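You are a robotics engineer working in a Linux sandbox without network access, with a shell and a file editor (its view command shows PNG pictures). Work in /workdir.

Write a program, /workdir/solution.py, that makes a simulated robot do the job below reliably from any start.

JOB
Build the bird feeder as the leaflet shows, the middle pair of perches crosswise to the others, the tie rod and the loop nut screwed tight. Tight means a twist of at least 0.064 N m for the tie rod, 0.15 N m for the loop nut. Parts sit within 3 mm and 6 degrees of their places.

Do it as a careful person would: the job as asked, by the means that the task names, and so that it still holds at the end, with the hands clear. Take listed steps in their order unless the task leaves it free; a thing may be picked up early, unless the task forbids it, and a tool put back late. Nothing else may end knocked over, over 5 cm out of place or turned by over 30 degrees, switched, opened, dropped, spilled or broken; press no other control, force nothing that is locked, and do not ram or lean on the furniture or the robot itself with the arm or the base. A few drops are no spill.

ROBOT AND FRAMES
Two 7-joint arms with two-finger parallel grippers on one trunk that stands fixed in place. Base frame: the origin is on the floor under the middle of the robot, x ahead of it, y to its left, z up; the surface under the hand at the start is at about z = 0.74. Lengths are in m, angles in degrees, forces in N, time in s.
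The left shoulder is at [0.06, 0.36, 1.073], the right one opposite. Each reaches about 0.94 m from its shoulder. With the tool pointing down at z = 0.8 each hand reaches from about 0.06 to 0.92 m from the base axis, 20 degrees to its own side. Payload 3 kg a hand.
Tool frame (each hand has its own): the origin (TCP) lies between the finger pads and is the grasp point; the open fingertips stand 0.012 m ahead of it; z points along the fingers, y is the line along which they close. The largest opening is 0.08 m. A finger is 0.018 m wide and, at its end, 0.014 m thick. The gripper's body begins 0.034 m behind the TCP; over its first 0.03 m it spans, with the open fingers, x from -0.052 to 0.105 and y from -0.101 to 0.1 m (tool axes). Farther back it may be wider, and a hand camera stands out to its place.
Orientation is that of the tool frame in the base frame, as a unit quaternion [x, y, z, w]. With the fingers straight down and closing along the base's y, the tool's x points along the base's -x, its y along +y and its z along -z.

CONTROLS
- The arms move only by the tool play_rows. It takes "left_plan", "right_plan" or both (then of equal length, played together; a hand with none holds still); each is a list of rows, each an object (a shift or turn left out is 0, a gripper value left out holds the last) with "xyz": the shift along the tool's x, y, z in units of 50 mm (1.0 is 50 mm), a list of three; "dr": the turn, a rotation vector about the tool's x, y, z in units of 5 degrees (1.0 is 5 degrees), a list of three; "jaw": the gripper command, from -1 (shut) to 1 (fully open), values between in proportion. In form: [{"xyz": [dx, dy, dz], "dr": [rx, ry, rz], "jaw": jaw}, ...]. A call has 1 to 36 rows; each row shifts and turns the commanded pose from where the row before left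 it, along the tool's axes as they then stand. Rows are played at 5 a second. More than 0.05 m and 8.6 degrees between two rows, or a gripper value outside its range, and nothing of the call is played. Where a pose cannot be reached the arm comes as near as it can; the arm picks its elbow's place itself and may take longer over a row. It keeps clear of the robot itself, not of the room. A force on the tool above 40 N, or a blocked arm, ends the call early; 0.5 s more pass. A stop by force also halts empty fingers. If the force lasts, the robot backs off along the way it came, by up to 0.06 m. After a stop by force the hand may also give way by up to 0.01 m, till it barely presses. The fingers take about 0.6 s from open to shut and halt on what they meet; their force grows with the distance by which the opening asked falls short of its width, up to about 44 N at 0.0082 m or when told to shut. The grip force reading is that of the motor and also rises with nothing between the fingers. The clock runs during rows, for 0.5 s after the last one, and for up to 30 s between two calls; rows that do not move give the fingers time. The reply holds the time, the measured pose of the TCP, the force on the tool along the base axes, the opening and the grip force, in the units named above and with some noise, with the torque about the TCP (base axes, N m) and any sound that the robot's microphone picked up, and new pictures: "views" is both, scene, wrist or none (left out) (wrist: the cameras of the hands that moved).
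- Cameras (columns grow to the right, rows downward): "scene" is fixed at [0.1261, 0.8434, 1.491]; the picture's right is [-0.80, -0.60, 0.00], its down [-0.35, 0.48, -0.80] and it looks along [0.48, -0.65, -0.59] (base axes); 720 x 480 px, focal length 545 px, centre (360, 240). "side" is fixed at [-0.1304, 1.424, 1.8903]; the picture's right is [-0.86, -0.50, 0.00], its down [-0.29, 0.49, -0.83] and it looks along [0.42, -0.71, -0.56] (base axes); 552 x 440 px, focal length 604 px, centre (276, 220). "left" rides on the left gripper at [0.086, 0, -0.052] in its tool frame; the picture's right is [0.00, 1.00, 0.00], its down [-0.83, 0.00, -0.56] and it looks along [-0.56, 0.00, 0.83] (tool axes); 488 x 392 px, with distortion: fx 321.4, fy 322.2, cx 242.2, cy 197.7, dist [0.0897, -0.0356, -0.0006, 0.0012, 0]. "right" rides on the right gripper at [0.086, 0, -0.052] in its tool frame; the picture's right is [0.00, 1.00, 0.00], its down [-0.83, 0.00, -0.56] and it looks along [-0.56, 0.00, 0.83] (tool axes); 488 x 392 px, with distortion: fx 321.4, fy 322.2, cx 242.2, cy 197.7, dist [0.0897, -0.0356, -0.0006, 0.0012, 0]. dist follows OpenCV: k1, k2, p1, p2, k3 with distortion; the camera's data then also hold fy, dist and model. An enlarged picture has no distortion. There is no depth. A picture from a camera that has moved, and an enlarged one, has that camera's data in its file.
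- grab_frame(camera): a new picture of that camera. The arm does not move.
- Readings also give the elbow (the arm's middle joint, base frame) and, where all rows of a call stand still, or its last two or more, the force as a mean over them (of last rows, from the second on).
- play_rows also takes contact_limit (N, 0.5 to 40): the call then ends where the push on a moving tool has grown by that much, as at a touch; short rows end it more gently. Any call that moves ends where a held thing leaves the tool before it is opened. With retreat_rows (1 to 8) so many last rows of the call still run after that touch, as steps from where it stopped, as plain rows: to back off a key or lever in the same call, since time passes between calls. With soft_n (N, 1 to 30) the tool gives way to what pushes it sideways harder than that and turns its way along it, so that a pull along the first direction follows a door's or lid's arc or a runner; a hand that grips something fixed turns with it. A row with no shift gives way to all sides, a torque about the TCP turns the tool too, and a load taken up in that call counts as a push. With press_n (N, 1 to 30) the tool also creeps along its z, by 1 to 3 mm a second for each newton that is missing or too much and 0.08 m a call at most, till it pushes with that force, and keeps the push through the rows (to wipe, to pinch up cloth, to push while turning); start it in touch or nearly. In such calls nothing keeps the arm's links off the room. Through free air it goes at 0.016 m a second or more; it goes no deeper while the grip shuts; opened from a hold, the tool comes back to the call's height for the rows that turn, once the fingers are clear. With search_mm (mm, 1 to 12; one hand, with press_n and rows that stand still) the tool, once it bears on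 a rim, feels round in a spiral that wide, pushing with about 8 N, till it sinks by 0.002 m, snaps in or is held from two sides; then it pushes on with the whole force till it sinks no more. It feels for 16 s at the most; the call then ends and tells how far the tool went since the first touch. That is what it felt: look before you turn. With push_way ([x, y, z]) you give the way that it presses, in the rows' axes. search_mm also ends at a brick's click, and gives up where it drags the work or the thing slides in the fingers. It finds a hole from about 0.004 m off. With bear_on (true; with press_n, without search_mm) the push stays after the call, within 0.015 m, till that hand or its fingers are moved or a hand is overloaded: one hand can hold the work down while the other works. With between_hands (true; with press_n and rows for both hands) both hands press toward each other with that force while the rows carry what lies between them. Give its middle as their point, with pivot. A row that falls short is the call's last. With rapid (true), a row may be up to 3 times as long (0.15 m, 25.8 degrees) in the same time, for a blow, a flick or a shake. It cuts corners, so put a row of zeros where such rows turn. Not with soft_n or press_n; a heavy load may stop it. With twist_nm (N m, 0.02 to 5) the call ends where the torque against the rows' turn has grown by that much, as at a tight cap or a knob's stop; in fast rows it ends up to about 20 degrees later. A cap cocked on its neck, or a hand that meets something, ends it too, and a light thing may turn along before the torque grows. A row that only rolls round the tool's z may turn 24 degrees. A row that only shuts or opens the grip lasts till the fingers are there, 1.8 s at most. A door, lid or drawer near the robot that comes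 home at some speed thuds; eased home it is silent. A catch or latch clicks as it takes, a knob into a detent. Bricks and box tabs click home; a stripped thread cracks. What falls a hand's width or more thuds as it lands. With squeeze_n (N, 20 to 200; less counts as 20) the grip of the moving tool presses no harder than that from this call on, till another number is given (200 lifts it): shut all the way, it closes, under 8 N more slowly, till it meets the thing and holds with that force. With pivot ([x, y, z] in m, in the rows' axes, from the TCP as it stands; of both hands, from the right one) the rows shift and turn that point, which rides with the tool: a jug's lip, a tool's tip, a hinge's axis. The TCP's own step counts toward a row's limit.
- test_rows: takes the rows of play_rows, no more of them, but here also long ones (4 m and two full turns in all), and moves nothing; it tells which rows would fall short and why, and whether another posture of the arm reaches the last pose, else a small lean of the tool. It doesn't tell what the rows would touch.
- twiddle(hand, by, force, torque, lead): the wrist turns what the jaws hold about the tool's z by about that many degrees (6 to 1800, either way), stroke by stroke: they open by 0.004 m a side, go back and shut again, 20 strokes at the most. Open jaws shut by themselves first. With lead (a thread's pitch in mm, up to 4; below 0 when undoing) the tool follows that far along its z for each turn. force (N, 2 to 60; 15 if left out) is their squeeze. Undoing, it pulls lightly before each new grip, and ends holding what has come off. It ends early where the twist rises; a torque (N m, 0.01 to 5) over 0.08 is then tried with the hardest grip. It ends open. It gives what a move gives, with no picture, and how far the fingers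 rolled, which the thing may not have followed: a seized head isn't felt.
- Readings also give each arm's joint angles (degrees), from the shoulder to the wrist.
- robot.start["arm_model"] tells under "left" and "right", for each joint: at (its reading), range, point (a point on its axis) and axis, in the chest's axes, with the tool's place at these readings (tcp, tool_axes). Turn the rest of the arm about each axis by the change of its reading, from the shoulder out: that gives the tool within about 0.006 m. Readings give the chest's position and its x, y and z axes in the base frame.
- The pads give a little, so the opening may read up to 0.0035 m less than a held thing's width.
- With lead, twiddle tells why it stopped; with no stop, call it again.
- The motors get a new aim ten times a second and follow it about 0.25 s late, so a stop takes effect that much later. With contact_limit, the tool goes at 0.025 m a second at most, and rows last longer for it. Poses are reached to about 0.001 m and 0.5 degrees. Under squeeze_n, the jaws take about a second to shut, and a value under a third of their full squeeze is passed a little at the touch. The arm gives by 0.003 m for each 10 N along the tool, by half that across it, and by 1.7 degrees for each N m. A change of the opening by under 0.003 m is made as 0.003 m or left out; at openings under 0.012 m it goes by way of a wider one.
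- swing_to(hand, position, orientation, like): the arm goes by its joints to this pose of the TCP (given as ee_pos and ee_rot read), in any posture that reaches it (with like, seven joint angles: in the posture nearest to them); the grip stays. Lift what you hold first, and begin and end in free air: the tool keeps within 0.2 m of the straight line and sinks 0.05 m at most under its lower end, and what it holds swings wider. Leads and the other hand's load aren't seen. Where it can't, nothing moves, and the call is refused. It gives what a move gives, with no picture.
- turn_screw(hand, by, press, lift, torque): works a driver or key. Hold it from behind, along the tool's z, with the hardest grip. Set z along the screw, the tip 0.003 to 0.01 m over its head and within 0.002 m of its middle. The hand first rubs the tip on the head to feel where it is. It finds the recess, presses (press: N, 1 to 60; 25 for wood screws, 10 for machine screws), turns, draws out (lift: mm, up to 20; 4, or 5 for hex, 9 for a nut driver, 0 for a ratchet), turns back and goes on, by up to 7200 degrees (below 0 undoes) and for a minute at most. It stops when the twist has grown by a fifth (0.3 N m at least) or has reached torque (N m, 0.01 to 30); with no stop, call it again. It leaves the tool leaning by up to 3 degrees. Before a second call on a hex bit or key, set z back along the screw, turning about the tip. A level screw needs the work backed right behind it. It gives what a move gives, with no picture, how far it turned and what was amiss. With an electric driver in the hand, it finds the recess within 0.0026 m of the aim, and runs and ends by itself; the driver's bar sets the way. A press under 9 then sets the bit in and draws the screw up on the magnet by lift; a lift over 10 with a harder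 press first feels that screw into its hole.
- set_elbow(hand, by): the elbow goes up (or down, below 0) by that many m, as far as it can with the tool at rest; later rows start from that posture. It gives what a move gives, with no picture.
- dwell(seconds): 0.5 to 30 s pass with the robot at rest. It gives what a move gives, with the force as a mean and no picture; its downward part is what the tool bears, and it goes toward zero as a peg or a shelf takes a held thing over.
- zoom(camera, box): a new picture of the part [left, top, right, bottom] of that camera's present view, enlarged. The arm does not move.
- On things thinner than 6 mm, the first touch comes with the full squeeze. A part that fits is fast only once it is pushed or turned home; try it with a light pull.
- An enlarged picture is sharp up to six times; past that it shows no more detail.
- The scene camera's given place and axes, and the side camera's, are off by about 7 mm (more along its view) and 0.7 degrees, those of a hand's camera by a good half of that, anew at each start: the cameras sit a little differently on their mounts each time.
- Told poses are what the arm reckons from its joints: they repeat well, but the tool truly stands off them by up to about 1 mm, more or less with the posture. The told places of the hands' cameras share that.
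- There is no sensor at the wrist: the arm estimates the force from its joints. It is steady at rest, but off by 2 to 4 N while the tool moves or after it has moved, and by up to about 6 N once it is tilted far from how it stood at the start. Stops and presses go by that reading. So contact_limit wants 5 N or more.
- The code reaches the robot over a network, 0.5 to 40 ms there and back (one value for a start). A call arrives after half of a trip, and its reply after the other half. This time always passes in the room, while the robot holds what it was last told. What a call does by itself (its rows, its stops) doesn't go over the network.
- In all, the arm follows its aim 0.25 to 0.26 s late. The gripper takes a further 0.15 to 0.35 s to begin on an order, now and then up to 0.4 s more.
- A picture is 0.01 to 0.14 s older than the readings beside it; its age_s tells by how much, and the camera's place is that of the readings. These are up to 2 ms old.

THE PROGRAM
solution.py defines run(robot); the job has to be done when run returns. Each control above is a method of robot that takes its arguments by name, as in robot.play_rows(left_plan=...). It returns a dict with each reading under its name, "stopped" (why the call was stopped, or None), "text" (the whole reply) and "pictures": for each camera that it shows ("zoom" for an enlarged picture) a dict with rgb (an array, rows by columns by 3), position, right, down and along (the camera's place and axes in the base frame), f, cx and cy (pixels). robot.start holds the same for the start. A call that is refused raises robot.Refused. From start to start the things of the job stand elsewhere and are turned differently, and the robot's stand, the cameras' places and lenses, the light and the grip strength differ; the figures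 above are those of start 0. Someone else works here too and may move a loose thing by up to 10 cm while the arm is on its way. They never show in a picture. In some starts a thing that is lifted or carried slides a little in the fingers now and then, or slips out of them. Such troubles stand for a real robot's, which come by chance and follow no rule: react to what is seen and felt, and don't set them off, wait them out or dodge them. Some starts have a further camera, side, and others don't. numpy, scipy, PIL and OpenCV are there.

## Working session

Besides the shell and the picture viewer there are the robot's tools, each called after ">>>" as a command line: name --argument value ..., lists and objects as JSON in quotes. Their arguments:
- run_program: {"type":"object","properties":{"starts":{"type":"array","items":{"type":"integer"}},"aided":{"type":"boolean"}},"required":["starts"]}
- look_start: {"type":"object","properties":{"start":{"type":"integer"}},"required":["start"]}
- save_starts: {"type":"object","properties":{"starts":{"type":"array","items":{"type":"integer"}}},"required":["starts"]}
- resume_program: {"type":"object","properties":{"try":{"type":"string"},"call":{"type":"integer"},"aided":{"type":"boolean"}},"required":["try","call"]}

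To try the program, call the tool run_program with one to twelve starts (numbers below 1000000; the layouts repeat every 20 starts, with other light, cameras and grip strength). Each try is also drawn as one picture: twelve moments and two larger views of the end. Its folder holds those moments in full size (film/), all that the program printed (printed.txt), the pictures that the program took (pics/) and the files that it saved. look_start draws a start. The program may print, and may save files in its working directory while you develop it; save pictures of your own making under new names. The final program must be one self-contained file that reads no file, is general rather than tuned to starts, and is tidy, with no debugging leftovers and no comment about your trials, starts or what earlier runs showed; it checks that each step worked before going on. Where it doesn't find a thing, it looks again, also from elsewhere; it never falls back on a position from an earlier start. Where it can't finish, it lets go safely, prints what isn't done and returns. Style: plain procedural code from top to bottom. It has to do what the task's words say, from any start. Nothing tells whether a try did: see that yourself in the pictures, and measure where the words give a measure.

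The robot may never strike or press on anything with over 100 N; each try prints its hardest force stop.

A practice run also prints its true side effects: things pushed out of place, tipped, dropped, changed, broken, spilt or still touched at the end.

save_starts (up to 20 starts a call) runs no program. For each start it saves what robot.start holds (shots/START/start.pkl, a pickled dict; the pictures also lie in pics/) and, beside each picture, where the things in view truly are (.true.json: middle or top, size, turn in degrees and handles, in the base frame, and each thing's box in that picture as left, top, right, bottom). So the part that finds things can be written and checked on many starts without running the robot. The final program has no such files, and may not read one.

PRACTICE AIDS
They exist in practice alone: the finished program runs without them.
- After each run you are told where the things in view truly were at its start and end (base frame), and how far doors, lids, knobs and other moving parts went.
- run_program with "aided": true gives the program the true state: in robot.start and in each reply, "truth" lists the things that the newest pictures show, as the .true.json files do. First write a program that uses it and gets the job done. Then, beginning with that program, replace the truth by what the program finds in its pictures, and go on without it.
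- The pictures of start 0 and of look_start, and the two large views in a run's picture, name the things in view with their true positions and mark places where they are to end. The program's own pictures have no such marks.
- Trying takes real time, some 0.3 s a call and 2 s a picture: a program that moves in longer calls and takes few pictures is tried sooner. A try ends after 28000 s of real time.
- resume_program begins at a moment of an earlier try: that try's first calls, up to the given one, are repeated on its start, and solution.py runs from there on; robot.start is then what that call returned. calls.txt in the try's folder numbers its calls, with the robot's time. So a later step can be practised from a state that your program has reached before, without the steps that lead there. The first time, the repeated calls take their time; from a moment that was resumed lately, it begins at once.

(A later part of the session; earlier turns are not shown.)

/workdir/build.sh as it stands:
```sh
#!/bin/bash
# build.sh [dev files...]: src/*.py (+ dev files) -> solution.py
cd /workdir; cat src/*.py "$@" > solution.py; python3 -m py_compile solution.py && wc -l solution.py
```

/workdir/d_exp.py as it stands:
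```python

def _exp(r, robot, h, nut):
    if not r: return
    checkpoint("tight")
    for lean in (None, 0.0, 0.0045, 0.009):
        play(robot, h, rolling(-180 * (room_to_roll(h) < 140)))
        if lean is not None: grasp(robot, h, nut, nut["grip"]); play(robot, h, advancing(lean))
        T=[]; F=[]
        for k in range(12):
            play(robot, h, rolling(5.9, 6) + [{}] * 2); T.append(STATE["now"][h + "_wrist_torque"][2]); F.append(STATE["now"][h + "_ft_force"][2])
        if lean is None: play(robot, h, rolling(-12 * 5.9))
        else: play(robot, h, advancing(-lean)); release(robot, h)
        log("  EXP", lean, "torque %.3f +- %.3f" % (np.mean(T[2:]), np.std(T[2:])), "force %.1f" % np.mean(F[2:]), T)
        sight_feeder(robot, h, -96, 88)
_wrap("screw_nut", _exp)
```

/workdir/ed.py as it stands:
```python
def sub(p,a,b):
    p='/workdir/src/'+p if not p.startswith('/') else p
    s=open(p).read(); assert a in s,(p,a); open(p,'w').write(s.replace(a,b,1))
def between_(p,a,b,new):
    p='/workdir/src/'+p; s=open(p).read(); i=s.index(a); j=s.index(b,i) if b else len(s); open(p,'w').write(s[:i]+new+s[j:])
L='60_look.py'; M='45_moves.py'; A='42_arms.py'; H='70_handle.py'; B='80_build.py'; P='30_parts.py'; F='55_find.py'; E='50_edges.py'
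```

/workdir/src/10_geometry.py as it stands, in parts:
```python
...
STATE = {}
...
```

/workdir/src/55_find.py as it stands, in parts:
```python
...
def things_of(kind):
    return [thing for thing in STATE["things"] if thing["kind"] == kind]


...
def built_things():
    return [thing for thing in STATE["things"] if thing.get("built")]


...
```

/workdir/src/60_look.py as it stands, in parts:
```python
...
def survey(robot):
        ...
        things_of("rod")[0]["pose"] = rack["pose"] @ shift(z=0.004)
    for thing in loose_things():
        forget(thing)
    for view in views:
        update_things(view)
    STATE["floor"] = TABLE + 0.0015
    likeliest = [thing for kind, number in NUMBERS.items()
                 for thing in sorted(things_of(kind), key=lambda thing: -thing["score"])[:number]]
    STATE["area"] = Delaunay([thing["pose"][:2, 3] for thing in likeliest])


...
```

```bash
cd /workdir && cat t28.py; cat src/55_find.py
```

```text
exec(open('dev.py').read())
for f in sorted(glob.glob('runs/02[2-9]_start*/cp_s0.pkl')):
    s,_,_=pickle.load(open(f,'rb')); STATE.clear(); STATE.update(s); n=int(f.split('start')[1].split('/')[0])%20
    T=truth(n); out=[]; low={}
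    for t in loose_things():
        m=middle_of(t['kind'],t['pose']); ok=any(NAMES[x['name']]==t['kind'] and np.linalg.norm(m-x['centre'])<.02 for x in T)
        if not ok and not(t['kind']=='nut' and t['score']>.5): out.append((t['kind'],m[:2].round(2).tolist(),round(t['score'],2)))
        if ok: low[t['kind']]=round(min(low.get(t['kind'],1),t['score']),2)
    miss=[(x['name'],x['centre']) for x in T if not any(NAMES[x['name']]==t['kind'] and np.linalg.norm(middle_of(t['kind'],t['pose'])-x['centre'])<.02 for t in STATE['things'])]
    print(f.split('/')[1],out,'| lowest',low,'| missing',miss)
# ---------------------------------------------------------------- finding things by their colour and outline

def trend(brightness, tint):
    """The usual tint at each brightness, as a curve."""
    terms = np.vander(brightness / 100, 3, increasing=True)
    factors = np.array([np.median(tint), 0, 0])
    for _ in range(6):
        weighted = terms.T / (1 + ((tint - terms @ factors) / 4) ** 2)
        factors = np.linalg.solve(weighted @ terms + np.diag([0, 0.002, 0.002]) * weighted[0].sum(), weighted @ tint)
    levels = np.linspace(*np.percentile(brightness, [1, 99]), 12)
    return levels, np.vander(levels / 100, 3, increasing=True) @ factors


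def colour_masks(view):
    """The pixels that are greener, more golden, more orange, paler or much darker than the table's wood."""
    if "masks" not in view:
        red, green, blue = cv2.GaussianBlur(view["rgb"].astype(np.float32), (0, 0), 0.7).transpose(2, 0, 1)
        tints, richness = (red - green, green - blue), (green - blue) / (green + 20)
        wood = (tints[0] > 3) & (tints[0] < 1.6 * tints[1]) & (richness > 0.12) & (richness < 0.6)
        key = ("wood", view["hand"])
        if key not in STATE or wood.mean() > 0.45:
            wood &= np.abs(richness / np.percentile(richness[wood], 60) - 1) < 0.35
            STATE[key] = [trend(green[wood][::7], tint[wood][::7]) for tint in tints], np.median(green[wood])
        curves, level = STATE[key]
        redness, yellowness = ((tint - np.interp(green, *curve)) / level for tint, curve in zip(tints, curves))
        greenish = (redness < -0.1) & (red < 0.87 * green)
        view["masks"] = {"green": greenish, "gold": (yellowness > 0.15) & (yellowness > redness) & ~greenish,
                         "orange": (redness > 0.15) & (redness > yellowness),
                         "pale": (yellowness < -0.09) & ~greenish & (green > 0.55 * level),
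                         "dark": (green < 0.35 * level) & ~greenish}
    return view["masks"]


def paint(view, triangles, size=None, origin=0):
    """The pixels that the triangles cover, in the whole picture or in a window of it."""
    canvas = np.zeros(view["rgb"].shape[:2] if size is None else size[::-1], np.uint8)
    pixels, depth = project(view, triangles)
    side, other = pixels[:, 1] - pixels[:, 0], pixels[:, 2] - pixels[:, 0]
    facing = (side[:, 0] * other[:, 1] < side[:, 1] * other[:, 0]) & (depth.min(1) > 0.005)
    for corners in np.clip((pixels[facing] - origin) * 16, -2e5, 2e5).astype(np.int32):
        cv2.fillConvexPoly(canvas, corners, 1, cv2.LINE_8, 4)
    return canvas


def grow(mask, pixels):
    return cv2.dilate(mask.astype(np.uint8), cv2.getStructuringElement(cv2.MORPH_ELLIPSE, (2 * pixels + 1,) * 2))


def middle_of(kind, place):
    return apply(place, SHAPES[kind]["middle"])


def triangles_of(things):
    return np.concatenate([NOTHING] + [apply(t["pose"], SHAPES[t["kind"]]["triangles"]) for t in things])


def covered(view, things):
    """The pixels taken by the fingers and by these things."""
    return (grow(paint(view, view["screens"]), 9) | grow(paint(view, triangles_of(things)), 3)) > 0


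def read_mask(view, mask, points):
    """The mask's values where points show, and whether they show."""
    pixels = project(view, points)[0]
    shown = inside(view, pixels)
    pixels = np.where(shown[..., None], pixels + 0.5, 0).astype(int)
    return mask[pixels[..., 1], pixels[..., 0]] & shown, shown


def share_in_view(view, kind, place, unknown):
    return read_mask(view, ~unknown, apply(place, SHAPES[kind]["cloud"][::3]))[0].mean()


def match_outline(view, kind, place, unknown, reach):
    """Slides a part's outline over its colour by up to reach pixels; gives the best overlap (0 to 1) and pose."""
    masks = colour_masks(view)
    pixels = project(view, apply(place, SHAPES[kind]["corners"]))[0]
    rim = int(np.clip(np.ptp(pixels, axis=0).max() / 14, 2, 8))
    origin = np.floor(np.maximum(pixels.min(0), -300)).astype(int) - rim
    size = np.ceil(np.minimum(pixels.max(0), 800)).astype(int) + rim + 1 - origin
    if size.min() < 3:
        return 0.0, place
    body = paint(view, apply(place, SHAPES[kind]["triangles"]), size, origin)
    around = grow(body, rim) - grow(body, 1)
    known = ~(unknown | masks["dark"]) if COLOURS[kind] == "green" else ~unknown
    window = np.float32([[1, 0, reach - origin[0]], [0, 1, reach - origin[1]]])
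    seen, known = (cv2.warpAffine(image.view(np.uint8), window, tuple(map(int, size + 2 * reach)))
                   for image in (masks[COLOURS[kind]] & known, known))
    within, shown, beside = (cv2.matchTemplate(image, template, cv2.TM_CCORR)
                             for image, template in ((seen, body), (known, body), (seen, around)))
    score = within / (shown + 0.25 * (int(body.sum()) - shown) + 1.5 * beside + 1)
    row, column = np.unravel_index(score.argmax(), score.shape)
    middle = middle_of(kind, place)
    moved = point_at(view, project(view, middle)[0] + (column - reach, row - reach), middle[2])
    return float(score.max()), shift(*(moved - middle)) @ place


def over_rack(points, margin):
    """Which points lie over the rack's base, widened by a margin."""
    middles = [apply(inverse(rack["pose"]), points)[..., :2] - (0.113, 0.01) for rack in things_of("rack")]
    return np.any([np.all(np.abs(middle) < np.add((0.135, 0.03), margin), -1) for middle in middles], 0)


def rests_at(kind, point):
    """The ways in which a part can lie near a point: on the table, in the dish, on the rack or against it."""
    if any(np.linalg.norm(dish["pose"][:2, 3] - point[:2]) < 0.07 for dish in things_of("dish") if dish.get("built")):
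        return [shift(z=5.2 * MM) @ rest for rest in RESTS[kind]] + ASKEW.get(kind, [])
    if over_rack(point, 0.035):
        return RESTS[kind] + [shift(z=22 * MM) @ rest for rest in RESTS[kind]] + ASKEW.get(kind, [])
    return RESTS[kind]


def is_possible(kind, place):
    """Whether a part at a pose lies on the table and not inside the rack."""
    cloud = apply(place, SHAPES[kind]["cloud"])
    return over_table(place[:3, 3]) and np.mean(over_rack(cloud, -0.002) & (cloud[:, 2] < TABLE + 0.019)) < 0.25


def propose(view, kind, pixel, unknown, reach):
    """Likely poses of a part that shows near a pixel, as (overlap, pose): two for each way in which it can lie."""
    proposals = []
    for rest in rests_at(kind, point_at(view, pixel, TABLE + 0.015)):
        span = 360 // min(len(SYMMETRIES[kind]), 4) if abs(rest[2, 2]) > 0.999 else 360
        matches = []
        for yaw in range(0, 1 if kind == "cone" and span < 360 else span, 4 if kind == "rod" else 12):
            place = turn("z", yaw) @ rest
            middle = middle_of(kind, place)
            matches.append(match_outline(view, kind, shift(*(point_at(view, pixel, middle[2]) - middle)) @ place,
                                         unknown, reach))
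        peaks = [match for k, match in enumerate(matches)
                 if match[0] >= max(matches[k - 1][0], matches[(k + 1) % len(matches)][0])]
        proposals += [match_outline(view, kind, place, unknown, reach // 2 + 1)
                      for _, place in sorted(peaks, key=lambda match: -match[0])[:2]]
    return proposals


def in_rack(kind, point):
    """The pose of a perch in the rack's hole nearest to a point, if there is one near."""
    places = [rack["pose"] @ shift((48 + 36 * k) * MM, 0, 22 * MM) @ turn("z", 90) @ turn("y", 2)
              for rack in things_of("rack") for k in range(6) if kind == "perch"]
    return [place for place in places if np.linalg.norm(middle_of(kind, place) - point) < 0.02]


def over_table(point):
    return 0.17 < point[0] < STATE["wall"] and abs(point[1]) < 0.8


def fit_on_table(view, kind, guess):
    return fit_edges([view], SHAPES[kind], guess, (0.006, 0.006, 0.001, 0.5, 0.5, 8), 0.004)


def explain_patch(view, colour, pixel, extent, unknown):
    """The part that best explains a coloured patch that is extent pixels long, with its score."""
    length = extent * project(view, point_at(view, pixel, TABLE))[1] / view["f"]
    proposals = []
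    for kind in NUMBERS:
        if COLOURS[kind] == colour and 0.8 < length / SHAPES[kind]["radius"] < 8:
            proposals += [(*match, kind) for match in propose(view, kind, pixel, unknown, int(0.4 * extent) + 2)]
            for place in in_rack(kind, point_at(view, pixel, TABLE + 0.027)):
                overlap, place = match_outline(view, kind, place, unknown, 6)
                proposals.append((overlap + 0.2, place, kind))
    proposals = sorted((proposal for proposal in proposals if proposal[0] > 0.45 and is_possible(*proposal[:0:-1])),
                       key=lambda proposal: -proposal[0])
    best = {"score": 0.0}
    for overlap, place, kind in proposals[:6]:
        if share_in_view(view, kind, place, unknown) > 0.6:
            place, share = fit_on_table(view, kind, place)
            score = share * (overlap + match_outline(view, kind, place, unknown, 1)[0]) / 2
            if score > best["score"]:
                best = {"kind": kind, "pose": place, "score": score,
                        "rivals": [rival for _, rival, name in proposals if name == kind][:10]}
    return best


def screening(colour):
    """The things that a part of a colour can't be seen against."""
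    return [t for t in STATE["things"] if t["kind"] != "rack" and (t["kind"] != "dish" or colour in ("green", "pale"))]


def update_things(view, colours=("green", "orange", "gold", "pale")):
    """Drops the loose parts that a wide view doesn't show where they were, and adds those it shows anew."""
    masks = colour_masks(view)
    for thing in loose_things():
        kind, depth = thing["kind"], project(view, thing["pose"][:3, 3])[1]
        unknown = covered(view, [t for t in screening(COLOURS[kind]) if t is not thing])
        if share_in_view(view, kind, thing["pose"], unknown) > 0.6:
            overlap, place = match_outline(view, kind, thing["pose"], unknown, int(0.008 * view["f"] / depth))
            place, share = fit_on_table(view, kind, place if overlap > 0.5 else thing["pose"])
            if share * overlap < 0.25 and (share < 0.5 or overlap < 0.15):
                forget(thing)
            elif share * overlap > 0.8 * thing["score"]:
                thing.update(pose=place, score=share * overlap)
    for colour in colours:
        tried = np.zeros_like(masks[colour])
        for _ in range(16):
            unknown = covered(view, screening(colour))
            free = cv2.morphologyEx((masks[colour] & ~unknown & ~tried).view(np.uint8), cv2.MORPH_OPEN, np.ones((2, 2)))
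            _, labels, stats, centres = cv2.connectedComponentsWithStats(free)
            spots = [point_at(view, centre, TABLE) for centre in np.nan_to_num(centres)]
            areas = [stats[k, 4] * (project(view, spot)[1] / view["f"]) ** 2 * (k > 0 and over_table(spot))
                     for k, spot in enumerate(spots)]
            patch = int(np.argmax(areas))
            if areas[patch] < 0.0002:
                break
            best = explain_patch(view, colour, centres[patch], stats[patch, 2:4].max(), unknown)
            if best["score"] > 0.33:
                STATE["things"].append(best)
            else:
                tried |= labels == patch


def find_leaflet(views):
    """Finds the leaflet as a pale board with wood beyond its lower edge and its sides; the wall is just behind."""
    yaws, spots = range(-32, 33, 4), [(x, y, TABLE) for x in np.arange(0.5, 1.0, 0.012) for y in np.arange(-0.7, 0.7, 0.02)]
    places = np.tile(np.array([turn("z", yaw) for yaw in yaws]), (len(spots), 1, 1))
    places[:, :3, 3] = np.repeat(spots, len(yaws), axis=0)
    probes = [((0, y, 0.017), (-0.008, y, -0.006)) for y in (-0.18, -0.06, 0.06, 0.18)]
    probes += [((0, 0.195 * side, z), (0, 0.23 * side, z)) for side in (1, -1) for z in (0.025, 0.06)]
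    total, count = np.zeros((2, len(probes), len(places)))
    for view in views:
        pale, free = colour_masks(view)["pale"], ~covered(view, [])
        for k, probe in enumerate(probes):
            on, off = (places[:, :3, :3] @ point + places[:, :3, 3] for point in apply(LEANING, probe))
            shown = read_mask(view, free, on)[0] & read_mask(view, free, off)[0]
            total[k] += shown & read_mask(view, pale, on)[0] & ~read_mask(view, pale, off)[0]
            count[k] += shown
    score = np.mean(total / (count + 0.5), axis=0)
    if score.max() > 0.42:
        place = fit_edges(views, SHAPES["leaflet"], places[score.argmax()], (0.01, 0.01, 0.003, 0.1, 1, 3), 0.012)[0]
        STATE["things"].append({"kind": "leaflet", "pose": place, "fixed": True, "score": score.max()})
        STATE["wall"] = place[0, 3] + 0.25


def row_of_holes(view):
    """The best row of six dark or golden spots, spaced as the rack's holes are: its score and its middle's pose."""
    masks, green = colour_masks(view), view["rgb"][..., 1]
    spots = (masks["gold"] | (green < 0.62 * cv2.medianBlur(green, 15))) & ~covered(view, [])
    pitch = 0.002
    points = np.stack(np.meshgrid(np.arange(0.15, 1.0, pitch), np.arange(-0.8, 0.8, pitch), [TABLE + 0.025],
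                                  indexing="ij"), -1)[:, :, 0]
    spot = read_mask(view, spots, points)[0].astype(np.float32)
    bare = read_mask(view, ~(spots | masks["pale"] | masks["green"] | masks["dark"]), points)[0].astype(np.float32)
    spot, bare = cv2.blur(grow(spot, 1).astype(np.float32), (3, 3)), cv2.blur(bare, (3, 3))
    best = (-1.0, None)
    for yaw in range(0, 180, 2):
        way = turn("z", yaw)[:2, 0] * 0.018 / pitch
        score = sum(np.roll(spot if k % 2 else 0.5 * bare, tuple(np.round(-k * way).astype(int)), (0, 1))
                    for k in range(-6, 7)) / 9.5
        if score.max() > best[0]:
            best = (score.max(), shift(*points.reshape(-1, 3)[score.argmax(), :2], TABLE) @ turn("z", yaw))
    return best


def find_rack(views):
    """Finds the rack by its holes and tells its ends apart by its edges; the tie rod stands in one of them."""
    rows = sorted(((*row_of_holes(view), view) for view in views), key=lambda row: -row[0])
    fits = []
    for _, middle, view in rows[:3]:
        for yaw in (*range(-12, 13, 3), *range(168, 193, 3)):
            place = middle @ turn("z", yaw) @ shift(-0.138)
            for search in (0.045, 0.004):
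                place, share = fit_edges([view], SHAPES["rack"], place, (search, search, 0.001, 0.2, 0.2, 3), search)
            fits.append((place, share * share_in_view(view, "rack", place, covered(view, [])) ** 0.5))
    place, share = max(fits, key=lambda fit: fit[1])
    if share > 0.42:
        STATE["things"].append({"kind": "rack", "pose": place, "fixed": True, "score": share})
        STATE["things"].append({"kind": "rod", "pose": place @ shift(z=0.004), "standing": True, "score": share})


def things_of(kind):
    return [thing for thing in STATE["things"] if thing["kind"] == kind]


def loose_things():
    return [thing for thing in STATE["things"] if not any(map(thing.get, ("fixed", "standing", "built", "hand")))]


def built_things():
    return [thing for thing in STATE["things"] if thing.get("built")]


def forget(thing):
    STATE["things"] = [other for other in STATE["things"] if other is not thing]
```

```bash
cd /workdir && python3 - <<'E'
exec(open('ed.py').read())
sub(L,'''    STATE["area"] = Delaunay([thing["pose"][:2, 3] for thing in likeliest])''','''    STATE["area"] = Delaunay([thing["pose"][:2, 3] for thing in likeliest + built_things() + things_of("rack")
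                              if thing["score"] > 0.5 or thing["kind"] in ("dish", "rack")])''')
E
grep -n "NUMBERS" src/*.py | head; ./build.sh tail.py d_exp.py; cat src/45_moves.py
```

```text
src/30_parts.py:35:NUMBERS = {"dish": 1, "rod": 1, "cone": 1, "block": 3, "perch": 6, "tube": 3, "roof": 1, "nut": 1}
src/55_find.py:156:    for kind in NUMBERS:
src/60_look.py:273:    likeliest = [thing for kind, number in NUMBERS.items()
2352 solution.py
# ---------------------------------------------------------------- moving the robot

class Hitch(Exception):
    """A step didn't work; the step is tried again from a new look."""


def other(hand):
    return HANDS[hand == "left"]


def tool_pose(hand):
    return pose(STATE["now"][hand + "_ee_pos"], Rotation.from_quat(STATE["now"][hand + "_ee_rot"]).as_matrix())


def posture(hand):
    return np.radians(STATE["now"][hand + "_joint angles"])


def gap(hand):
    return STATE["now"][hand + "_finger_gap"]


def held_by(hand):
    return next((thing for thing in STATE["things"] if thing.get("hand") == hand), None)


def note(reply):
    """Keeps a reply's readings, and the places of the things in the hands."""
    STATE["now"] = reply
    for thing in filter(None, map(held_by, HANDS)):
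        thing["pose"] = tool_pose(thing["hand"]) @ thing["hold"]
    return reply


def play(robot, hand, rows, **options):
    try:
        return note(robot.play_rows(**{hand + "_plan": rows}, **options))
    except robot.Refused as refusal:
        raise Hitch(f"a move was refused: {refusal}")


def check_grip(hand):
    """Raises a hitch if the thing that the hand held has left it."""
    thing = held_by(hand)
    if thing and gap(hand) < max(0.5 * thing["width"] - 0.001, thing["width"] - 0.012):
        forget(thing)
        STATE["astray"] = True
        raise Hitch(f"the {thing['kind']} has slipped out of the fingers")


def set_opening(robot, hand, opening):
    if abs(gap(hand) - opening) > 0.002:
        play(robot, hand, [{"jaw": float(opening / 0.04 - 1)}])


def shut(robot, hand, squeeze):
    play(robot, hand, [{"jaw": -1.0}], squeeze_n=squeeze)


def glide(robot, hand, target, pace=0.02, **options):
    """Moves the tool straight to a pose, by pace (m) a row; tells whether it got there."""
    start = tool_pose(hand)
    distance, angle = difference(start, target)
    count = int(max(distance / pace, angle / min(7.0, 500 * pace))) + 1
    poses = [between(start, target, k / count) for k in range(count + 1)]
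    steps = [inverse(a) @ b for a, b in zip(poses, poses[1:])]
    rows = [{"xyz": (step[:3, 3] / 0.05).tolist(), "dr": (np.degrees(rotation_vector(step[:3, :3])) / 5).tolist()}
            for step in steps]
    for first in range(0, count, 36):
        reply = play(robot, hand, rows[first:first + 36], **options)
        check_grip(hand)
        if reply["stopped"]:
            return False
    distance, angle = difference(tool_pose(hand), target)
    return distance < 0.004 and angle < 2.5


def feel_to(robot, hand, target, pace=0.004, limit=9.0):
    """Glides slowly, and stops at a touch; the force is only an estimate, so the touch has to repeat."""
    last = None
    for _ in range(5):
        if glide(robot, hand, target, pace, contact_limit=limit):
            return True
        if last is not None and difference(last, tool_pose(hand))[0] < 0.0012:
            break
        last = tool_pose(hand)
    return False


def settle(robot, hand, target, within=0.00025):
    """Takes up what is left of the way to a pose."""
    for _ in range(3):
        distance, angle = difference(tool_pose(hand), target)
        if distance < within and angle < 1000 * within:
            break
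        glide(robot, hand, target, 0.004)


def swing(robot, hand, joints):
    """Swings an arm to a posture; tells whether the robot has taken that way."""
    target = chain(hand, joints[None])[0][0]
    try:
        reply = note(robot.swing_to(hand=hand, position=target[:3, 3].tolist(), like=np.degrees(joints).tolist(),
                                    orientation=Rotation.from_matrix(target[:3, :3]).as_quat().tolist()))
    except robot.Refused:
        STATE["refused"].append((hand, posture(hand), joints))
        return False
    check_grip(hand)
    if difference(tool_pose(hand), target)[0] > 0.01:
        raise Hitch(f"a swing fell short: {reply['stopped']}")
    return True


def swing_there(robot, hand, goal):
    """Takes an arm to a posture by a clear route, and by another one where the robot refuses a swing."""
    thing, idle = held_by(hand), other(hand)
    boxes = hand_boxes(gap(hand)) + ([part_box(thing["kind"], thing["hold"])] if thing else [])
    tree = surroundings(extra=np.concatenate([arm_cloud(idle, posture(idle), gap(idle)),
                                              cloud_of(filter(None, [held_by(idle)]))]))
    STATE["refused"] = []
    for _ in range(5):
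        route = find_route(hand, posture(hand), goal, boxes, tree)
        if route is None:
            break
        if all(swing(robot, hand, stop) for stop in route):
            return
    raise Hitch(f"the {hand} arm finds no clear way")


def park(robot, hand):
    if np.abs(posture(hand) - STATE["home", hand]).max() > 0.1:
        swing_there(robot, hand, STATE["home", hand])


def travel(robot, hand, goal):
    """Takes an arm to a posture, with the other arm parked."""
    park(robot, other(hand))
    swing_there(robot, hand, goal)


def detour(hand, goal):
    """A cost for the way from the present posture."""
    return 0.15 * np.abs(goal - posture(hand)).max()
```

>>> run_program --starts '[22,27,11,12,13]' --aided true

```text
start 22: the program ran to its end; ended at 1022 s after 612 calls; force stops 0; side effects: none; picture: runs/025_start22/film.png
truly, at the start (base frame, m): feeder dish middle [0.664, 0.045, 0.75], turned -10.0 degrees; seed cone middle [0.483, 0.389, 0.754], turned -168.0 degrees; port block middle [0.441, 0.234, 0.759], turned 166.0 degrees; perch middle [0.832, 0.036, 0.746], turned 86.0 degrees; perch middle [0.614, -0.125, 0.761], turned 170.0 degrees; seed tube middle [0.785, 0.345, 0.765], turned 77.0 degrees; port block middle [0.655, 0.201, 0.759], turned -90.0 degrees; perch middle [0.607, -0.16, 0.761], turned 170.0 degrees; perch middle [0.601, -0.195, 0.761], turned 170.0 degrees; seed tube middle [0.548, 0.273, 0.765], turned 133.0 degrees; port block middle [0.491, 0.026, 0.759], turned 66.0 degrees; perch middle [0.595, -0.231, 0.761], turned 170.0 degrees; perch middle [0.616, -0.436, 0.746], turned -13.0 degrees; seed tube middle [0.765, 0.186, 0.765], turned 149.0 degrees; feeder roof middle [0.469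, -0.203, 0.76], turned 85.0 degrees; tie rod middle [0.603, -0.316, 0.888], turned -100.0 degrees
truly, at the end (base frame, m): feeder dish middle [0.664, 0.045, 0.75], turned -10.0 degrees; seed cone middle [0.483, 0.389, 0.754], turned -168.0 degrees; port block middle [0.441, 0.234, 0.759], turned 166.0 degrees; perch middle [0.832, 0.036, 0.746], turned 86.0 degrees; perch middle [0.614, -0.125, 0.761], turned 170.0 degrees; seed tube middle [0.785, 0.345, 0.765], turned 77.0 degrees; port block middle [0.655, 0.201, 0.759], turned -90.0 degrees; perch middle [0.607, -0.16, 0.761], turned 170.0 degrees; perch middle [0.601, -0.195, 0.761], turned 170.0 degrees; seed tube middle [0.548, 0.273, 0.765], turned 133.0 degrees; port block middle [0.491, 0.026, 0.759], turned 66.0 degrees; perch middle [0.595, -0.231, 0.761], turned 170.0 degrees; perch middle [0.616, -0.436, 0.746], turned -13.0 degrees; seed tube middle [0.765, 0.186, 0.765], turned 149.0 degrees; feeder roof middle [0.469, -0.203, 0.76], turned 85.0 degrees; tie rod middle [0.604, -0.317, 0.888], turned -106.0 degrees

start 27: the program ran to its end; ended at 1519 s after 906 calls; force stops 0; side effects: none; picture: runs/025_start27/film.png
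truly, at the start (base frame, m): feeder dish middle [0.42, 0.068, 0.75], turned -65.0 degrees; seed cone middle [0.539, 0.428, 0.754], turned -138.0 degrees; port block middle [0.339, 0.299, 0.759], turned 110.0 degrees; perch middle [0.584, -0.078, 0.746], turned -20.0 degrees; perch middle [0.666, -0.092, 0.761], turned -179.0 degrees; seed tube middle [0.629, 0.168, 0.765], turned -10.0 degrees; port block middle [0.329, 0.46, 0.759], turned 34.0 degrees; perch middle [0.667, -0.128, 0.761], turned -179.0 degrees; perch middle [0.667, -0.164, 0.761], turned -179.0 degrees; seed tube middle [0.559, 0.337, 0.765], turned 126.0 degrees; port block middle [0.639, 0.039, 0.759], turned 161.0 degrees; perch middle [0.668, -0.2, 0.761], turned -179.0 degrees; perch middle [0.668, -0.236, 0.761], turned -179.0 degrees; seed tube middle [0.444, 0.27, 0.765], turned -161.0 degrees; feeder roof middle [0.377, -0.141, 0.76], turned -136.0 degrees; tie rod middle [0.692, -0.283, 0.888], turned -89.0 degrees
truly, at the end (base frame, m): feeder dish middle [0.409, 0.075, 0.75], turned -10.0 degrees; seed cone middle [0.409, 0.074, 0.774], turned -160.0 degrees; port block middle [0.409, 0.074, 0.93], turned 169.0 degrees; perch middle [0.349, 0.086, 0.921], turned 169.0 degrees; perch middle [0.469, 0.063, 0.921], turned -11.0 degrees; seed tube middle [0.409, 0.074, 0.813], turned 79.0 degrees; port block middle [0.409, 0.074, 0.852], turned -101.0 degrees; perch middle [0.35, 0.086, 0.765], turned 169.0 degrees; perch middle [0.47, 0.063, 0.765], turned -11.0 degrees; seed tube middle [0.409, 0.075, 0.891], turned -101.0 degrees; port block middle [0.41, 0.074, 0.774], turned 169.0 degrees; perch middle [0.421, 0.134, 0.843], turned 79.0 degrees; perch middle [0.397, 0.015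, 0.843], turned -101.0 degrees; seed tube middle [0.409, 0.075, 0.969], turned -102.0 degrees; feeder roof middle [0.409, 0.075, 1.009], turned -12.0 degrees; tie rod middle [0.409, 0.075, 0.896], turned 170.0 degrees

start 11: the program ran to its end; ended at 2302 s after 1315 calls; force stops 0; side effects: none; picture: runs/025_start11/film.png
truly, at the start (base frame, m): feeder dish middle [0.392, 0.119, 0.75], turned 83.0 degrees; seed cone middle [0.288, 0.567, 0.754], turned -43.0 degrees; port block middle [0.225, 0.253, 0.759], turned -103.0 degrees; perch middle [0.514, 0.213, 0.746], turned 148.0 degrees; perch middle [0.607, 0.03, 0.746], turned -26.0 degrees; seed tube middle [0.387, 0.42, 0.765], turned 129.0 degrees; port block middle [0.397, 0.285, 0.759], turned -5.0 degrees; perch middle [0.488, -0.097, 0.761], turned -180.0 degrees; perch middle [0.488, -0.133, 0.761], turned -180.0 degrees; seed tube middle [0.517, 0.299, 0.765], turned 171.0 degrees; port block middle [0.511, 0.462, 0.759], turned 114.0 degrees; perch middle [0.488, -0.169, 0.761], turned -180.0 degrees; perch middle [0.488, -0.205, 0.761], turned -180.0 degrees; seed tube middle [0.242, 0.397, 0.765], turned 44.0 degrees; feeder roof middle [0.317, -0.096, 0.76], turned -119.0 degrees; tie rod middle [0.51, -0.252, 0.888], turned -90.0 degrees
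truly, at the end (base frame, m): feeder dish middle [0.394, 0.122, 0.75], turned 53.0 degrees; seed cone middle [0.394, 0.122, 0.774], turned -45.0 degrees; port block middle [0.394, 0.122, 0.774], turned -37.0 degrees; perch middle [0.612, 0.252, 0.75], turned -107.0 degrees; perch middle [0.442, 0.085, 0.765], turned -37.0 degrees; seed tube middle [0.393, 0.122, 0.813], turned 143.0 degrees; port block middle [0.393, 0.121, 0.93], turned -37.0 degrees; perch middle [0.345, 0.159, 0.765], turned 143.0 degrees; perch middle [0.429, 0.171, 0.843], turned 53.0 degrees; seed tube middle [0.393, 0.122, 0.891], turned 143.0 degrees; port block middle [0.393, 0.122, 0.852], turned 53.0 degrees; perch middle [0.356, 0.073, 0.843], turned -127.0 degrees; perch middle [0.441, 0.085, 0.921], turned -37.0 degrees; seed tube middle [0.242, 0.397, 0.765], turned 44.0 degrees; feeder roof middle [0.317, -0.096, 0.76], turned -119.0 degrees; tie rod middle [0.394, 0.122, 0.896], turned 84.0 degrees

start 12: the program ran to its end; ended at 1419 s after 852 calls; force stops 0; side effects: none; picture: runs/025_start12/film.png
truly, at the start (base frame, m): feeder dish middle [0.413, 0.014, 0.75], turned -87.0 degrees; seed cone middle [0.407, 0.486, 0.754], turned 72.0 degrees; port block middle [0.368, 0.275, 0.759], turned 81.0 degrees; perch middle [0.603, 0.194, 0.746], turned 3.0 degrees; perch middle [0.637, -0.033, 0.761], turned 157.0 degrees; seed tube middle [0.345, 0.397, 0.765], turned -140.0 degrees; port block middle [0.498, 0.192, 0.759], turned 89.0 degrees; perch middle [0.623, -0.066, 0.761], turned 157.0 degrees; perch middle [0.609, -0.099, 0.761], turned 157.0 degrees; seed tube middle [0.579, 0.393, 0.765], turned 23.0 degrees; port block middle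 [0.68, 0.101, 0.759], turned -98.0 degrees; perch middle [0.595, -0.132, 0.761], turned 157.0 degrees; perch middle [0.58, -0.165, 0.761], turned 157.0 degrees; seed tube middle [0.609, 0.284, 0.765], turned -8.0 degrees; feeder roof middle [0.407, -0.209, 0.76], turned 5.0 degrees; tie rod middle [0.582, -0.217, 0.888], turned -113.0 degrees
truly, at the end (base frame, m): feeder dish middle [0.417, 0.028, 0.75], turned 159.0 degrees; seed cone middle [0.416, 0.028, 0.774], turned 23.0 degrees; port block middle [0.417, 0.028, 0.852], turned 69.0 degrees; perch middle [0.439, 0.084, 0.843], turned 69.0 degrees; perch middle [0.474, 0.007, 0.765], turned -21.0 degrees; seed tube middle [0.417, 0.027, 0.969], turned -21.0 degrees; port block middle [0.417, 0.027, 0.93], turned -21.0 degrees; perch middle [0.36, 0.05, 0.765], turned 159.0 degrees; perch middle [0.395, -0.029, 0.843], turned -111.0 degrees; seed tube middle [0.417, 0.028, 0.813], turned 159.0 degrees; port block middle [0.417, 0.029, 0.774], turned 159.0 degrees; perch middle [0.361, 0.048, 0.921], turned 159.0 degrees; perch middle [0.474, 0.005, 0.921], turned -21.0 degrees; seed tube middle [0.417, 0.027, 0.891], turned -111.0 degrees; feeder roof middle [0.417, 0.028, 1.009], turned -111.0 degrees; tie rod middle [0.417, 0.028, 0.896], turned -50.0 degrees

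start 13: the program ran to its end; ended at 1616 s after 956 calls; force stops 0; side effects: none; picture: runs/025_start13/film.png
truly, at the start (base frame, m): feeder dish middle [0.508, -0.05, 0.75], turned -100.0 degrees; seed cone middle [0.572, 0.119, 0.754], turned -52.0 degrees; port block middle [0.341, 0.034, 0.759], turned -84.0 degrees; perch middle [0.646, -0.068, 0.746], turned -64.0 degrees; perch middle [0.743, -0.273, 0.746], turned -70.0 degrees; seed tube middle [0.646, 0.132, 0.765], turned -165.0 degrees; port block middle [0.476, 0.184, 0.759], turned -77.0 degrees; perch middle [0.588, -0.294, 0.761], turned 175.0 degrees; perch middle [0.585, -0.33, 0.761], turned 175.0 degrees; seed tube middle [0.344, 0.408, 0.765], turned -94.0 degrees; port block middle [0.518, 0.305, 0.759], turned -166.0 degrees; perch middle [0.582, -0.366, 0.761], turned 175.0 degrees; perch middle [0.579, -0.402, 0.761], turned 175.0 degrees; seed tube middle [0.374, 0.151, 0.765], turned -113.0 degrees; feeder roof middle [0.442, -0.267, 0.76], turned 142.0 degrees; tie rod middle [0.598, -0.45, 0.888], turned -95.0 degrees
truly, at the end (base frame, m): feeder dish middle [0.508, -0.052, 0.75], turned -26.0 degrees; seed cone middle [0.508, -0.052, 0.774], turned -122.0 degrees; port block middle [0.507, -0.052, 0.93], turned -26.0 degrees; perch middle [0.563, -0.078, 0.765], turned -26.0 degrees; perch middle [0.454, -0.025, 0.765], turned 154.0 degrees; seed tube middle [0.508, -0.052, 0.813], turned -26.0 degrees; port block middle [0.508, -0.052, 0.852], turned 64.0 degrees; perch middle [0.535, 0.003, 0.843], turned 64.0 degrees; perch middle [0.481, -0.106, 0.843], turned -116.0 degrees; seed tube middle [0.507, -0.052, 0.969], turned 154.0 degrees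; port block middle [0.509, -0.052, 0.774], turned -26.0 degrees; perch middle [0.562, -0.078, 0.921], turned -26.0 degrees; perch middle [0.452, -0.025, 0.921], turned 154.0 degrees; seed tube middle [0.508, -0.051, 0.891], turned 154.0 degrees; feeder roof middle [0.508, -0.052, 1.009], turned 154.0 degrees; tie rod middle [0.508, -0.052, 0.896], turned -175.0 degrees
```

```bash
cd /workdir; for s in 22 27 11 12 13; do echo "== $s"; grep -E "PRINT|turned|turns along|EXP|caught|crack" runs/025_start$s/log.txt | cut -c1-260; done
```

```text
== 22
[20s c18 v8] PRINT A view is left out: no camera can be brought to look there
[112s c48 v18] PRINT Fitting the rod: the rod has slipped out of the fingers.
[228s c125 v52] PRINT Fitting the rod: no rod is to be seen.
[319s c183 v78] PRINT Fitting the rod: no rod is to be seen.
[476s c281 v122] PRINT Fitting the rod: no rod is to be seen.
[635s c379 v166] PRINT Fitting the rod: no rod is to be seen.
[724s c437 v192] PRINT Fitting the rod: no rod is to be seen.
[823s c495 v218] PRINT Fitting the rod: no rod is to be seen.
[919s c553 v244] PRINT Fitting the rod: no rod is to be seen.
[1012s c611 v270] PRINT Fitting the rod: no rod is to be seen.
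[1012s c611 v270] PRINT Stopped, as the rod can't be fitted. Not fitted: rod, cone, block, perch, perch, tube, block, perch, perch, tube, block, perch, perch, tube, roof, nut.
== 27
[135s c71 v23]   caught True
[234s c118 v25]   turns along True
[438s c249 v51]   turned 120 err [1.6 1.4 0. ] lean 0.0/0 yaw -123.5/147.0
[751s c461 v100] PRINT Fitting the tube: the tube doesn't go into its seat.
[966s c595 v130]   turned 180 err [ 1.5 -0.2  0. ] lean 0.0/0 yaw 57.2/-33.0
[1188s c748 v160]   caught True
[1213s c764 v160] PRINT Fitting the nut: the fingers have missed the nut.
[1316s c810 v165]   turns along False
[1347s c821 v167]   turns along False
[1376s c832 v169]   turns along True
[1395s c847 v169]   EXP None torque 0.012 +- 0.061 force -0.1 [0.03, 0.08, -0.09, 0.01, 0.0, 0.08, 0.04, 0.07, 0.03, -0.06, -0.06, 0.1]
[1427s c865 v170]   EXP 0.0 torque 0.168 +- 0.065 force 0.1 [0.07, 0.23, 0.12, 0.04, 0.22, 0.26, 0.19, 0.22, 0.09, 0.15, 0.22, 0.17]
[1460s c883 v171]   EXP 0.0045 torque 0.283 +- 0.042 force 7.0 [0.35, 0.25, 0.25, 0.32, 0.32, 0.29, 0.28, 0.21, 0.23, 0.31, 0.27, 0.35]
[1491s c901 v172]   EXP 0.009 torque 0.551 +- 0.083 force 16.4 [0.3, 0.46, 0.53, 0.56, 0.61, 0.73, 0.63, 0.45, 0.54, 0.5, 0.44, 0.52]
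[1519s c906 v174] PRINT The feeder is built.
[1519s c906 v174] PRINT The right hand stays where it is: the right arm finds no clear way.
== 11
[138s c71 v23]   caught True
[241s c118 v25]   turns along True
[484s c265 v57] PRINT Fitting the perch: the left arm finds no clear way.
[509s c274 v60] PRINT Fitting the perch: the left arm finds no clear way.
[548s c291 v63] PRINT Fitting the perch: the left arm finds no clear way.
[578s c304 v66] PRINT Fitting the perch: the left arm finds no clear way.
[613s c320 v69] PRINT Fitting the perch: the left arm finds no clear way.
[803s c444 v95] PRINT Watching from elsewhere: the left arm finds no clear way
[820s c460 v99] PRINT Fitting the perch: the perch doesn't go into its seat.
[862s c484 v102] PRINT Watching from elsewhere: the left arm finds no clear way
[862s c489 v102] PRINT Watching from elsewhere: the left arm finds no clear way
[993s c580 v126] PRINT Fitting the tube: the tube doesn't go into its seat.
[1063s c621 v137] PRINT Fitting the block: the block doesn't sit in the fingers as it should.
[1071s c622 v137] PRINT Looking from elsewhere: the block has slipped out of the fingers
[1462s c855 v189] PRINT Fitting the perch: no perch can be had in a grip that fits.
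[1638s c954 v208] PRINT Fitting the perch: no perch can be had in a grip that fits.
[1825s c1071 v228] PRINT Fitting the perch: no perch can be had in a grip that fits.
[2011s c1182 v248] PRINT Fitting the perch: no perch can be had in a grip that fits.
[2165s c1268 v265] PRINT Fitting the perch: the perch has slipped out of the fingers.
[2217s c1296 v276] PRINT Fitting the perch: no hand can get at the perch.
[2248s c1302 v279] PRINT Fitting the perch: no hand can get at the perch.
[2268s c1308 v282] PRINT Fitting the perch: no hand can get at the perch.
[2299s c1314 v285] PRINT Fitting the perch: no hand can get at the perch.
[2299s c1314 v285] PRINT Stopped, as the perch can't be fitted. Not fitted: perch, tube, roof, nut.
== 12
[138s c72 v23]   caught True
[237s c119 v25]   turns along True
[686s c408 v88]   turned 60 err [0.  0.2 0. ] lean 0.0/0 yaw -6.2/173.0
[926s c575 v125]   turned 180 err [-0. -1.  0.] lean 0.0/0 yaw 175.6/-6.0
[1047s c653 v142] PRINT Fitting the roof: the fingers have missed the roof.
[1183s c745 v159]   caught True
[1254s c783 v161]   turns along False
[1284s c794 v163]   turns along False
[1314s c804 v165]   turns along False
[1345s c814 v167]   turns along True
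[1364s c829 v167]   EXP None torque 0.112 +- 0.105 force 1.2 [0.24, 0.24, 0.24, -0.02, 0.18, 0.09, -0.08, 0.22, 0.2, 0.07, 0.19, 0.03]
[1396s c847 v168]   EXP 0.0 torque 0.203 +- 0.076 force 1.5 [0.16, 0.08, 0.14, 0.04, 0.15, 0.2, 0.23, 0.29, 0.3, 0.17, 0.24, 0.27]
[1415s c851 v169] PRINT Fitting the nut: the fingers have missed the nut.
[1419s c852 v169] PRINT Looking from elsewhere: the left arm finds no clear way
[1419s c852 v169] PRINT Looking from elsewhere: the left arm finds no clear way
[1419s c852 v169] PRINT Looking from elsewhere: the left arm finds no clear way
[1419s c852 v169] PRINT Looking from elsewhere: the left arm finds no clear way
[1419s c852 v169] PRINT Fitting the nut: no camera can be brought to look there.
[1419s c852 v169] PRINT Looking from elsewhere: the left arm finds no clear way
[1419s c852 v169] PRINT Looking from elsewhere: the left arm finds no clear way
[1419s c852 v169] PRINT Looking from elsewhere: the left arm finds no clear way
[1419s c852 v169] PRINT Looking from elsewhere: the left arm finds no clear way
[1419s c852 v169] PRINT Fitting the nut: no camera can be brought to look there.
[1419s c852 v169] PRINT Looking from elsewhere: the left arm finds no clear way
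[1419s c852 v169] PRINT Looking from elsewhere: the left arm finds no clear way
[1419s c852 v169] PRINT Looking from elsewhere: the left arm finds no clear way
[1419s c852 v169] PRINT Looking from elsewhere: the left arm finds no clear way
[1419s c852 v169] PRINT Fitting the nut: no camera can be brought to look there.
[1419s c852 v169] PRINT Looking from elsewhere: the left arm finds no clear way
[1419s c852 v169] PRINT Looking from elsewhere: the left arm finds no clear way
[1419s c852 v169] PRINT Looking from elsewhere: the left arm finds no clear way
[1419s c852 v169] PRINT Looking from elsewhere: the left arm finds no clear way
[1419s c852 v169] PRINT Fitting the nut: no camera can be brought to look there.
[1419s c852 v169] PRINT Looking from elsewhere: the left arm finds no clear way
[1419s c852 v169] PRINT Looking from elsewhere: the left arm finds no clear way
[1419s c852 v169] PRINT Looking from elsewhere: the left arm finds no clear way
[1419s c852 v169] PRINT Looking from elsewhere: the left arm finds no clear way
[1419s c852 v169] PRINT Fitting the nut: no camera can be brought to look there.
[1419s c852 v169] PRINT Looking from elsewhere: the left arm finds no clear way
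[1419s c852 v169] PRINT Looking from elsewhere: the left arm finds no clear way
[1419s c852 v169] PRINT Looking from elsewhere: the left arm finds no clear way
[1419s c852 v169] PRINT Looking from elsewhere: the left arm finds no clear way
[1419s c852 v169] PRINT Fitting the nut: no camera can be brought to look there.
[1419s c852 v169] PRINT Looking from elsewhere: the left arm finds no clear way
[1419s c852 v169] PRINT Looking from elsewhere: the left arm finds no clear way
[1419s c852 v169] PRINT Looking from elsewhere: the left arm finds no clear way
[1419s c852 v169] PRINT Looking from elsewhere: the left arm finds no clear way
[1419s c852 v169] PRINT Fitting the nut: no camera can be brought to look there.
[1419s c852 v169] PRINT Looking from elsewhere: the left arm finds no clear way
[1419s c852 v169] PRINT Looking from elsewhere: the left arm finds no clear way
[1419s c852 v169] PRINT Looking from elsewhere: the left arm finds no clear way
[1419s c852 v169] PRINT Looking from elsewhere: the left arm finds no clear way
[1419s c852 v169] PRINT Fitting the nut: no camera can be brought to look there.
[1419s c852 v169] PRINT Stopped, as the nut can't be fitted. Not fitted: nut.
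[1419s c852 v169] PRINT The left hand stays where it is: the left arm finds no clear way.
== 13
[135s c69 v23]   caught True
[232s c116 v25]   turns along True
[473s c267 v54]   turned 120 err [-0.9 -1.8  0. ] lean 0.0/0 yaw -167.7/102.0
[686s c410 v85]   turned 90 err [-0.2 -1.2  0. ] lean 0.0/0 yaw 102.4/12.0
[1064s c674 v144] PRINT Fitting the tube: the tube doesn't sit right.
[1110s c687 v150] PRINT Fitting the tube: the tube isn't where it was seen.
[1302s c813 v176]   caught True
[1375s c851 v178]   turns along False
[1406s c862 v180]   turns along False
[1436s c872 v182]   turns along False
[1469s c883 v184]   turns along True
[1488s c898 v184]   EXP None torque -0.055 +- 0.031 force 1.4 [-0.06, -0.09, -0.07, -0.05, -0.08, -0.1, -0.05, -0.04, 0.02, -0.08, -0.05, -0.05]
[1520s c916 v185]   EXP 0.0 torque 0.105 +- 0.066 force 1.1 [0.11, 0.24, 0.08, -0.05, 0.13, 0.14, 0.05, 0.1, 0.11, 0.17, 0.2, 0.12]
[1555s c934 v186]   EXP 0.0045 torque 0.205 +- 0.040 force 7.2 [0.32, 0.21, 0.17, 0.22, 0.1, 0.23, 0.24, 0.23, 0.24, 0.21, 0.2, 0.21]
[1589s c952 v187]   EXP 0.009 torque 0.302 +- 0.073 force 12.0 [0.36, 0.32, 0.41, 0.26, 0.37, 0.24, 0.24, 0.35, 0.2, 0.22, 0.35, 0.38]
[1611s c955 v189] PRINT The feeder is built.
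```

```bash
cd /workdir && cat lg.sh vw.py; ./lg.sh 025_start22 "STEP 0" 200 | head -30; sed -n 30,60p runs/025_start22/calls.txt | cut -c1-220
```

```text
#!/bin/bash
# lg.sh RUN [from-pattern] : compact log
f=/workdir/runs/$1/log.txt
awk -v p="${2:-.}" '$0~p{on=1} on' $f | grep -v -E '^\s+(~|\^|File|r = f|fit\(|return )|^    [a-z_]+.*\(|^$|    fit ' | sed -e 's/the force on the tool changed by as much as was asked.*/TOUCH/' -e 's/play_rows stopped in //' | cut -c1-${3:-170}
# vw.py run:n[:raw] ... -> v/a.png with model overlays
from dev import *
ims=[]
for a in sys.argv[1:]:
    p=a.split(':'); v=load(p[0],int(p[1]))
    th=[t for t in STATE['things'] if t['kind'] not in('leaflet',)]
    s=690/v['rgb'].shape[1]
    im=cv2.resize(v['rgb'][:,:,::-1].copy(),None,fx=s,fy=s,interpolation=cv2.INTER_CUBIC)
    if len(p)<3:
        for t in th:
            try: pts,_=edge_samples(v,SHAPES[t['kind']],t['pose'],triangles_of(o for o in th if o is not t),count=200)
            except Exception: continue
            for u in project(v,apply(t['pose'],pts))[0]: cv2.circle(im,tuple(np.round(((u+0.5)*s-0.5)*16).astype(int).tolist()),14,(255,0,255),-1,cv2.LINE_AA,4)
    cv2.putText(im,a,(5,18),0,0.55,(255,255,255),2); ims.append(im)
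if len(ims)%2 and len(ims)>1: ims.append(ims[0]*0)
cv2.imwrite('v/a.png',np.vstack([np.hstack(ims[i:i+2]) for i in range(0,len(ims),2)]))
[80s c39 v17] STEP 0 rod
[103s c43 v18]   sharpen right rod err [-0.3 -1.6 -0.2] lean 0.1/0 yaw 50.2/-100.0
[110s c47 v18]   grasp right rod 0.0121
[110s c48 v18]   ! row 9 (right hand): the held thing left the tool; the commanded pose is now the 
[112s c48 v18] PRINT Fitting the rod: the rod has slipped out of the fingers.
[112s c48 v18] checkpoint h1 cpu 47 real 188
[123s c53 v20]   located err [-0.1 -0.3  0. ] lean 0.0/0 yaw 79.5/-10.0
[123s c53 v20]   at place None
[228s c125 v52] PRINT Fitting the rod: no rod is to be seen.
[228s c125 v52] checkpoint h2 cpu 85 real 322
[246s c130 v54]   located err [-0.  -0.3  0. ] lean 0.0/0 yaw 80.0/-10.0
[319s c183 v78] PRINT Fitting the rod: no rod is to be seen.
[319s c183 v78] checkpoint h3 cpu 114 real 423
[336s c188 v80]   located err [ 0.2 -0.8  0. ] lean 0.0/0 yaw 79.7/-10.0
[400s c227 v98]   looked rod []
[476s c281 v122] PRINT Fitting the rod: no rod is to be seen.
[476s c281 v122] checkpoint h4 cpu 163 real 590
[491s c286 v124]   located err [ 0.  -0.6  0. ] lean 0.0/0 yaw 79.1/-10.0
[555s c325 v142]   looked rod []
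[635s c379 v166] PRINT Fitting the rod: no rod is to be seen.
[635s c379 v166] checkpoint h5 cpu 212 real 755
[652s c384 v168]   located err [-0.5 -0.3  0. ] lean 0.0/0 yaw 79.3/-10.0
[724s c437 v192] PRINT Fitting the rod: no rod is to be seen.
[724s c437 v192] checkpoint h6 cpu 241 real 854
[742s c442 v194]   located err [-0.2 -0.3  0. ] lean 0.0/0 yaw 79.3/-10.0
[823s c495 v218] PRINT Fitting the rod: no rod is to be seen.
[823s c495 v218] checkpoint h7 cpu 274 real 964
[842s c500 v220]   located err [ 0.1 -0.2  0. ] lean 0.0/0 yaw 79.8/-10.0
[919s c553 v244] PRINT Fitting the rod: no rod is to be seen.
[919s c553 v244] checkpoint h8 cpu 304 real 1066
30 70.3 s swing_to
31 70.3 s zoom
32 72.7 s swing_to
33 72.7 s zoom
34 76.2 s swing_to
35 76.2 s zoom
36 78.1 s swing_to
37 78.1 s zoom
38 80.5 s swing_to
39 80.5 s zoom
40 98.2 s play_rows
41 101.3 s swing_to
42 103.3 s swing_to
43 103.3 s zoom
44 104.8 s play_rows
45 107.5 s play_rows
46 108.2 s play_rows
47 109.5 s play_rows
48 111.6 s play_rows
49 114.3 s swing_to
50 117.1 s swing_to
51 117.1 s zoom
52 123.3 s swing_to
53 123.3 s zoom
54 125.2 s swing_to
55 125.2 s zoom
56 126.4 s swing_to
57 126.4 s zoom
58 128.5 s swing_to
59 128.5 s zoom
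60 129.9 s swing_to
```

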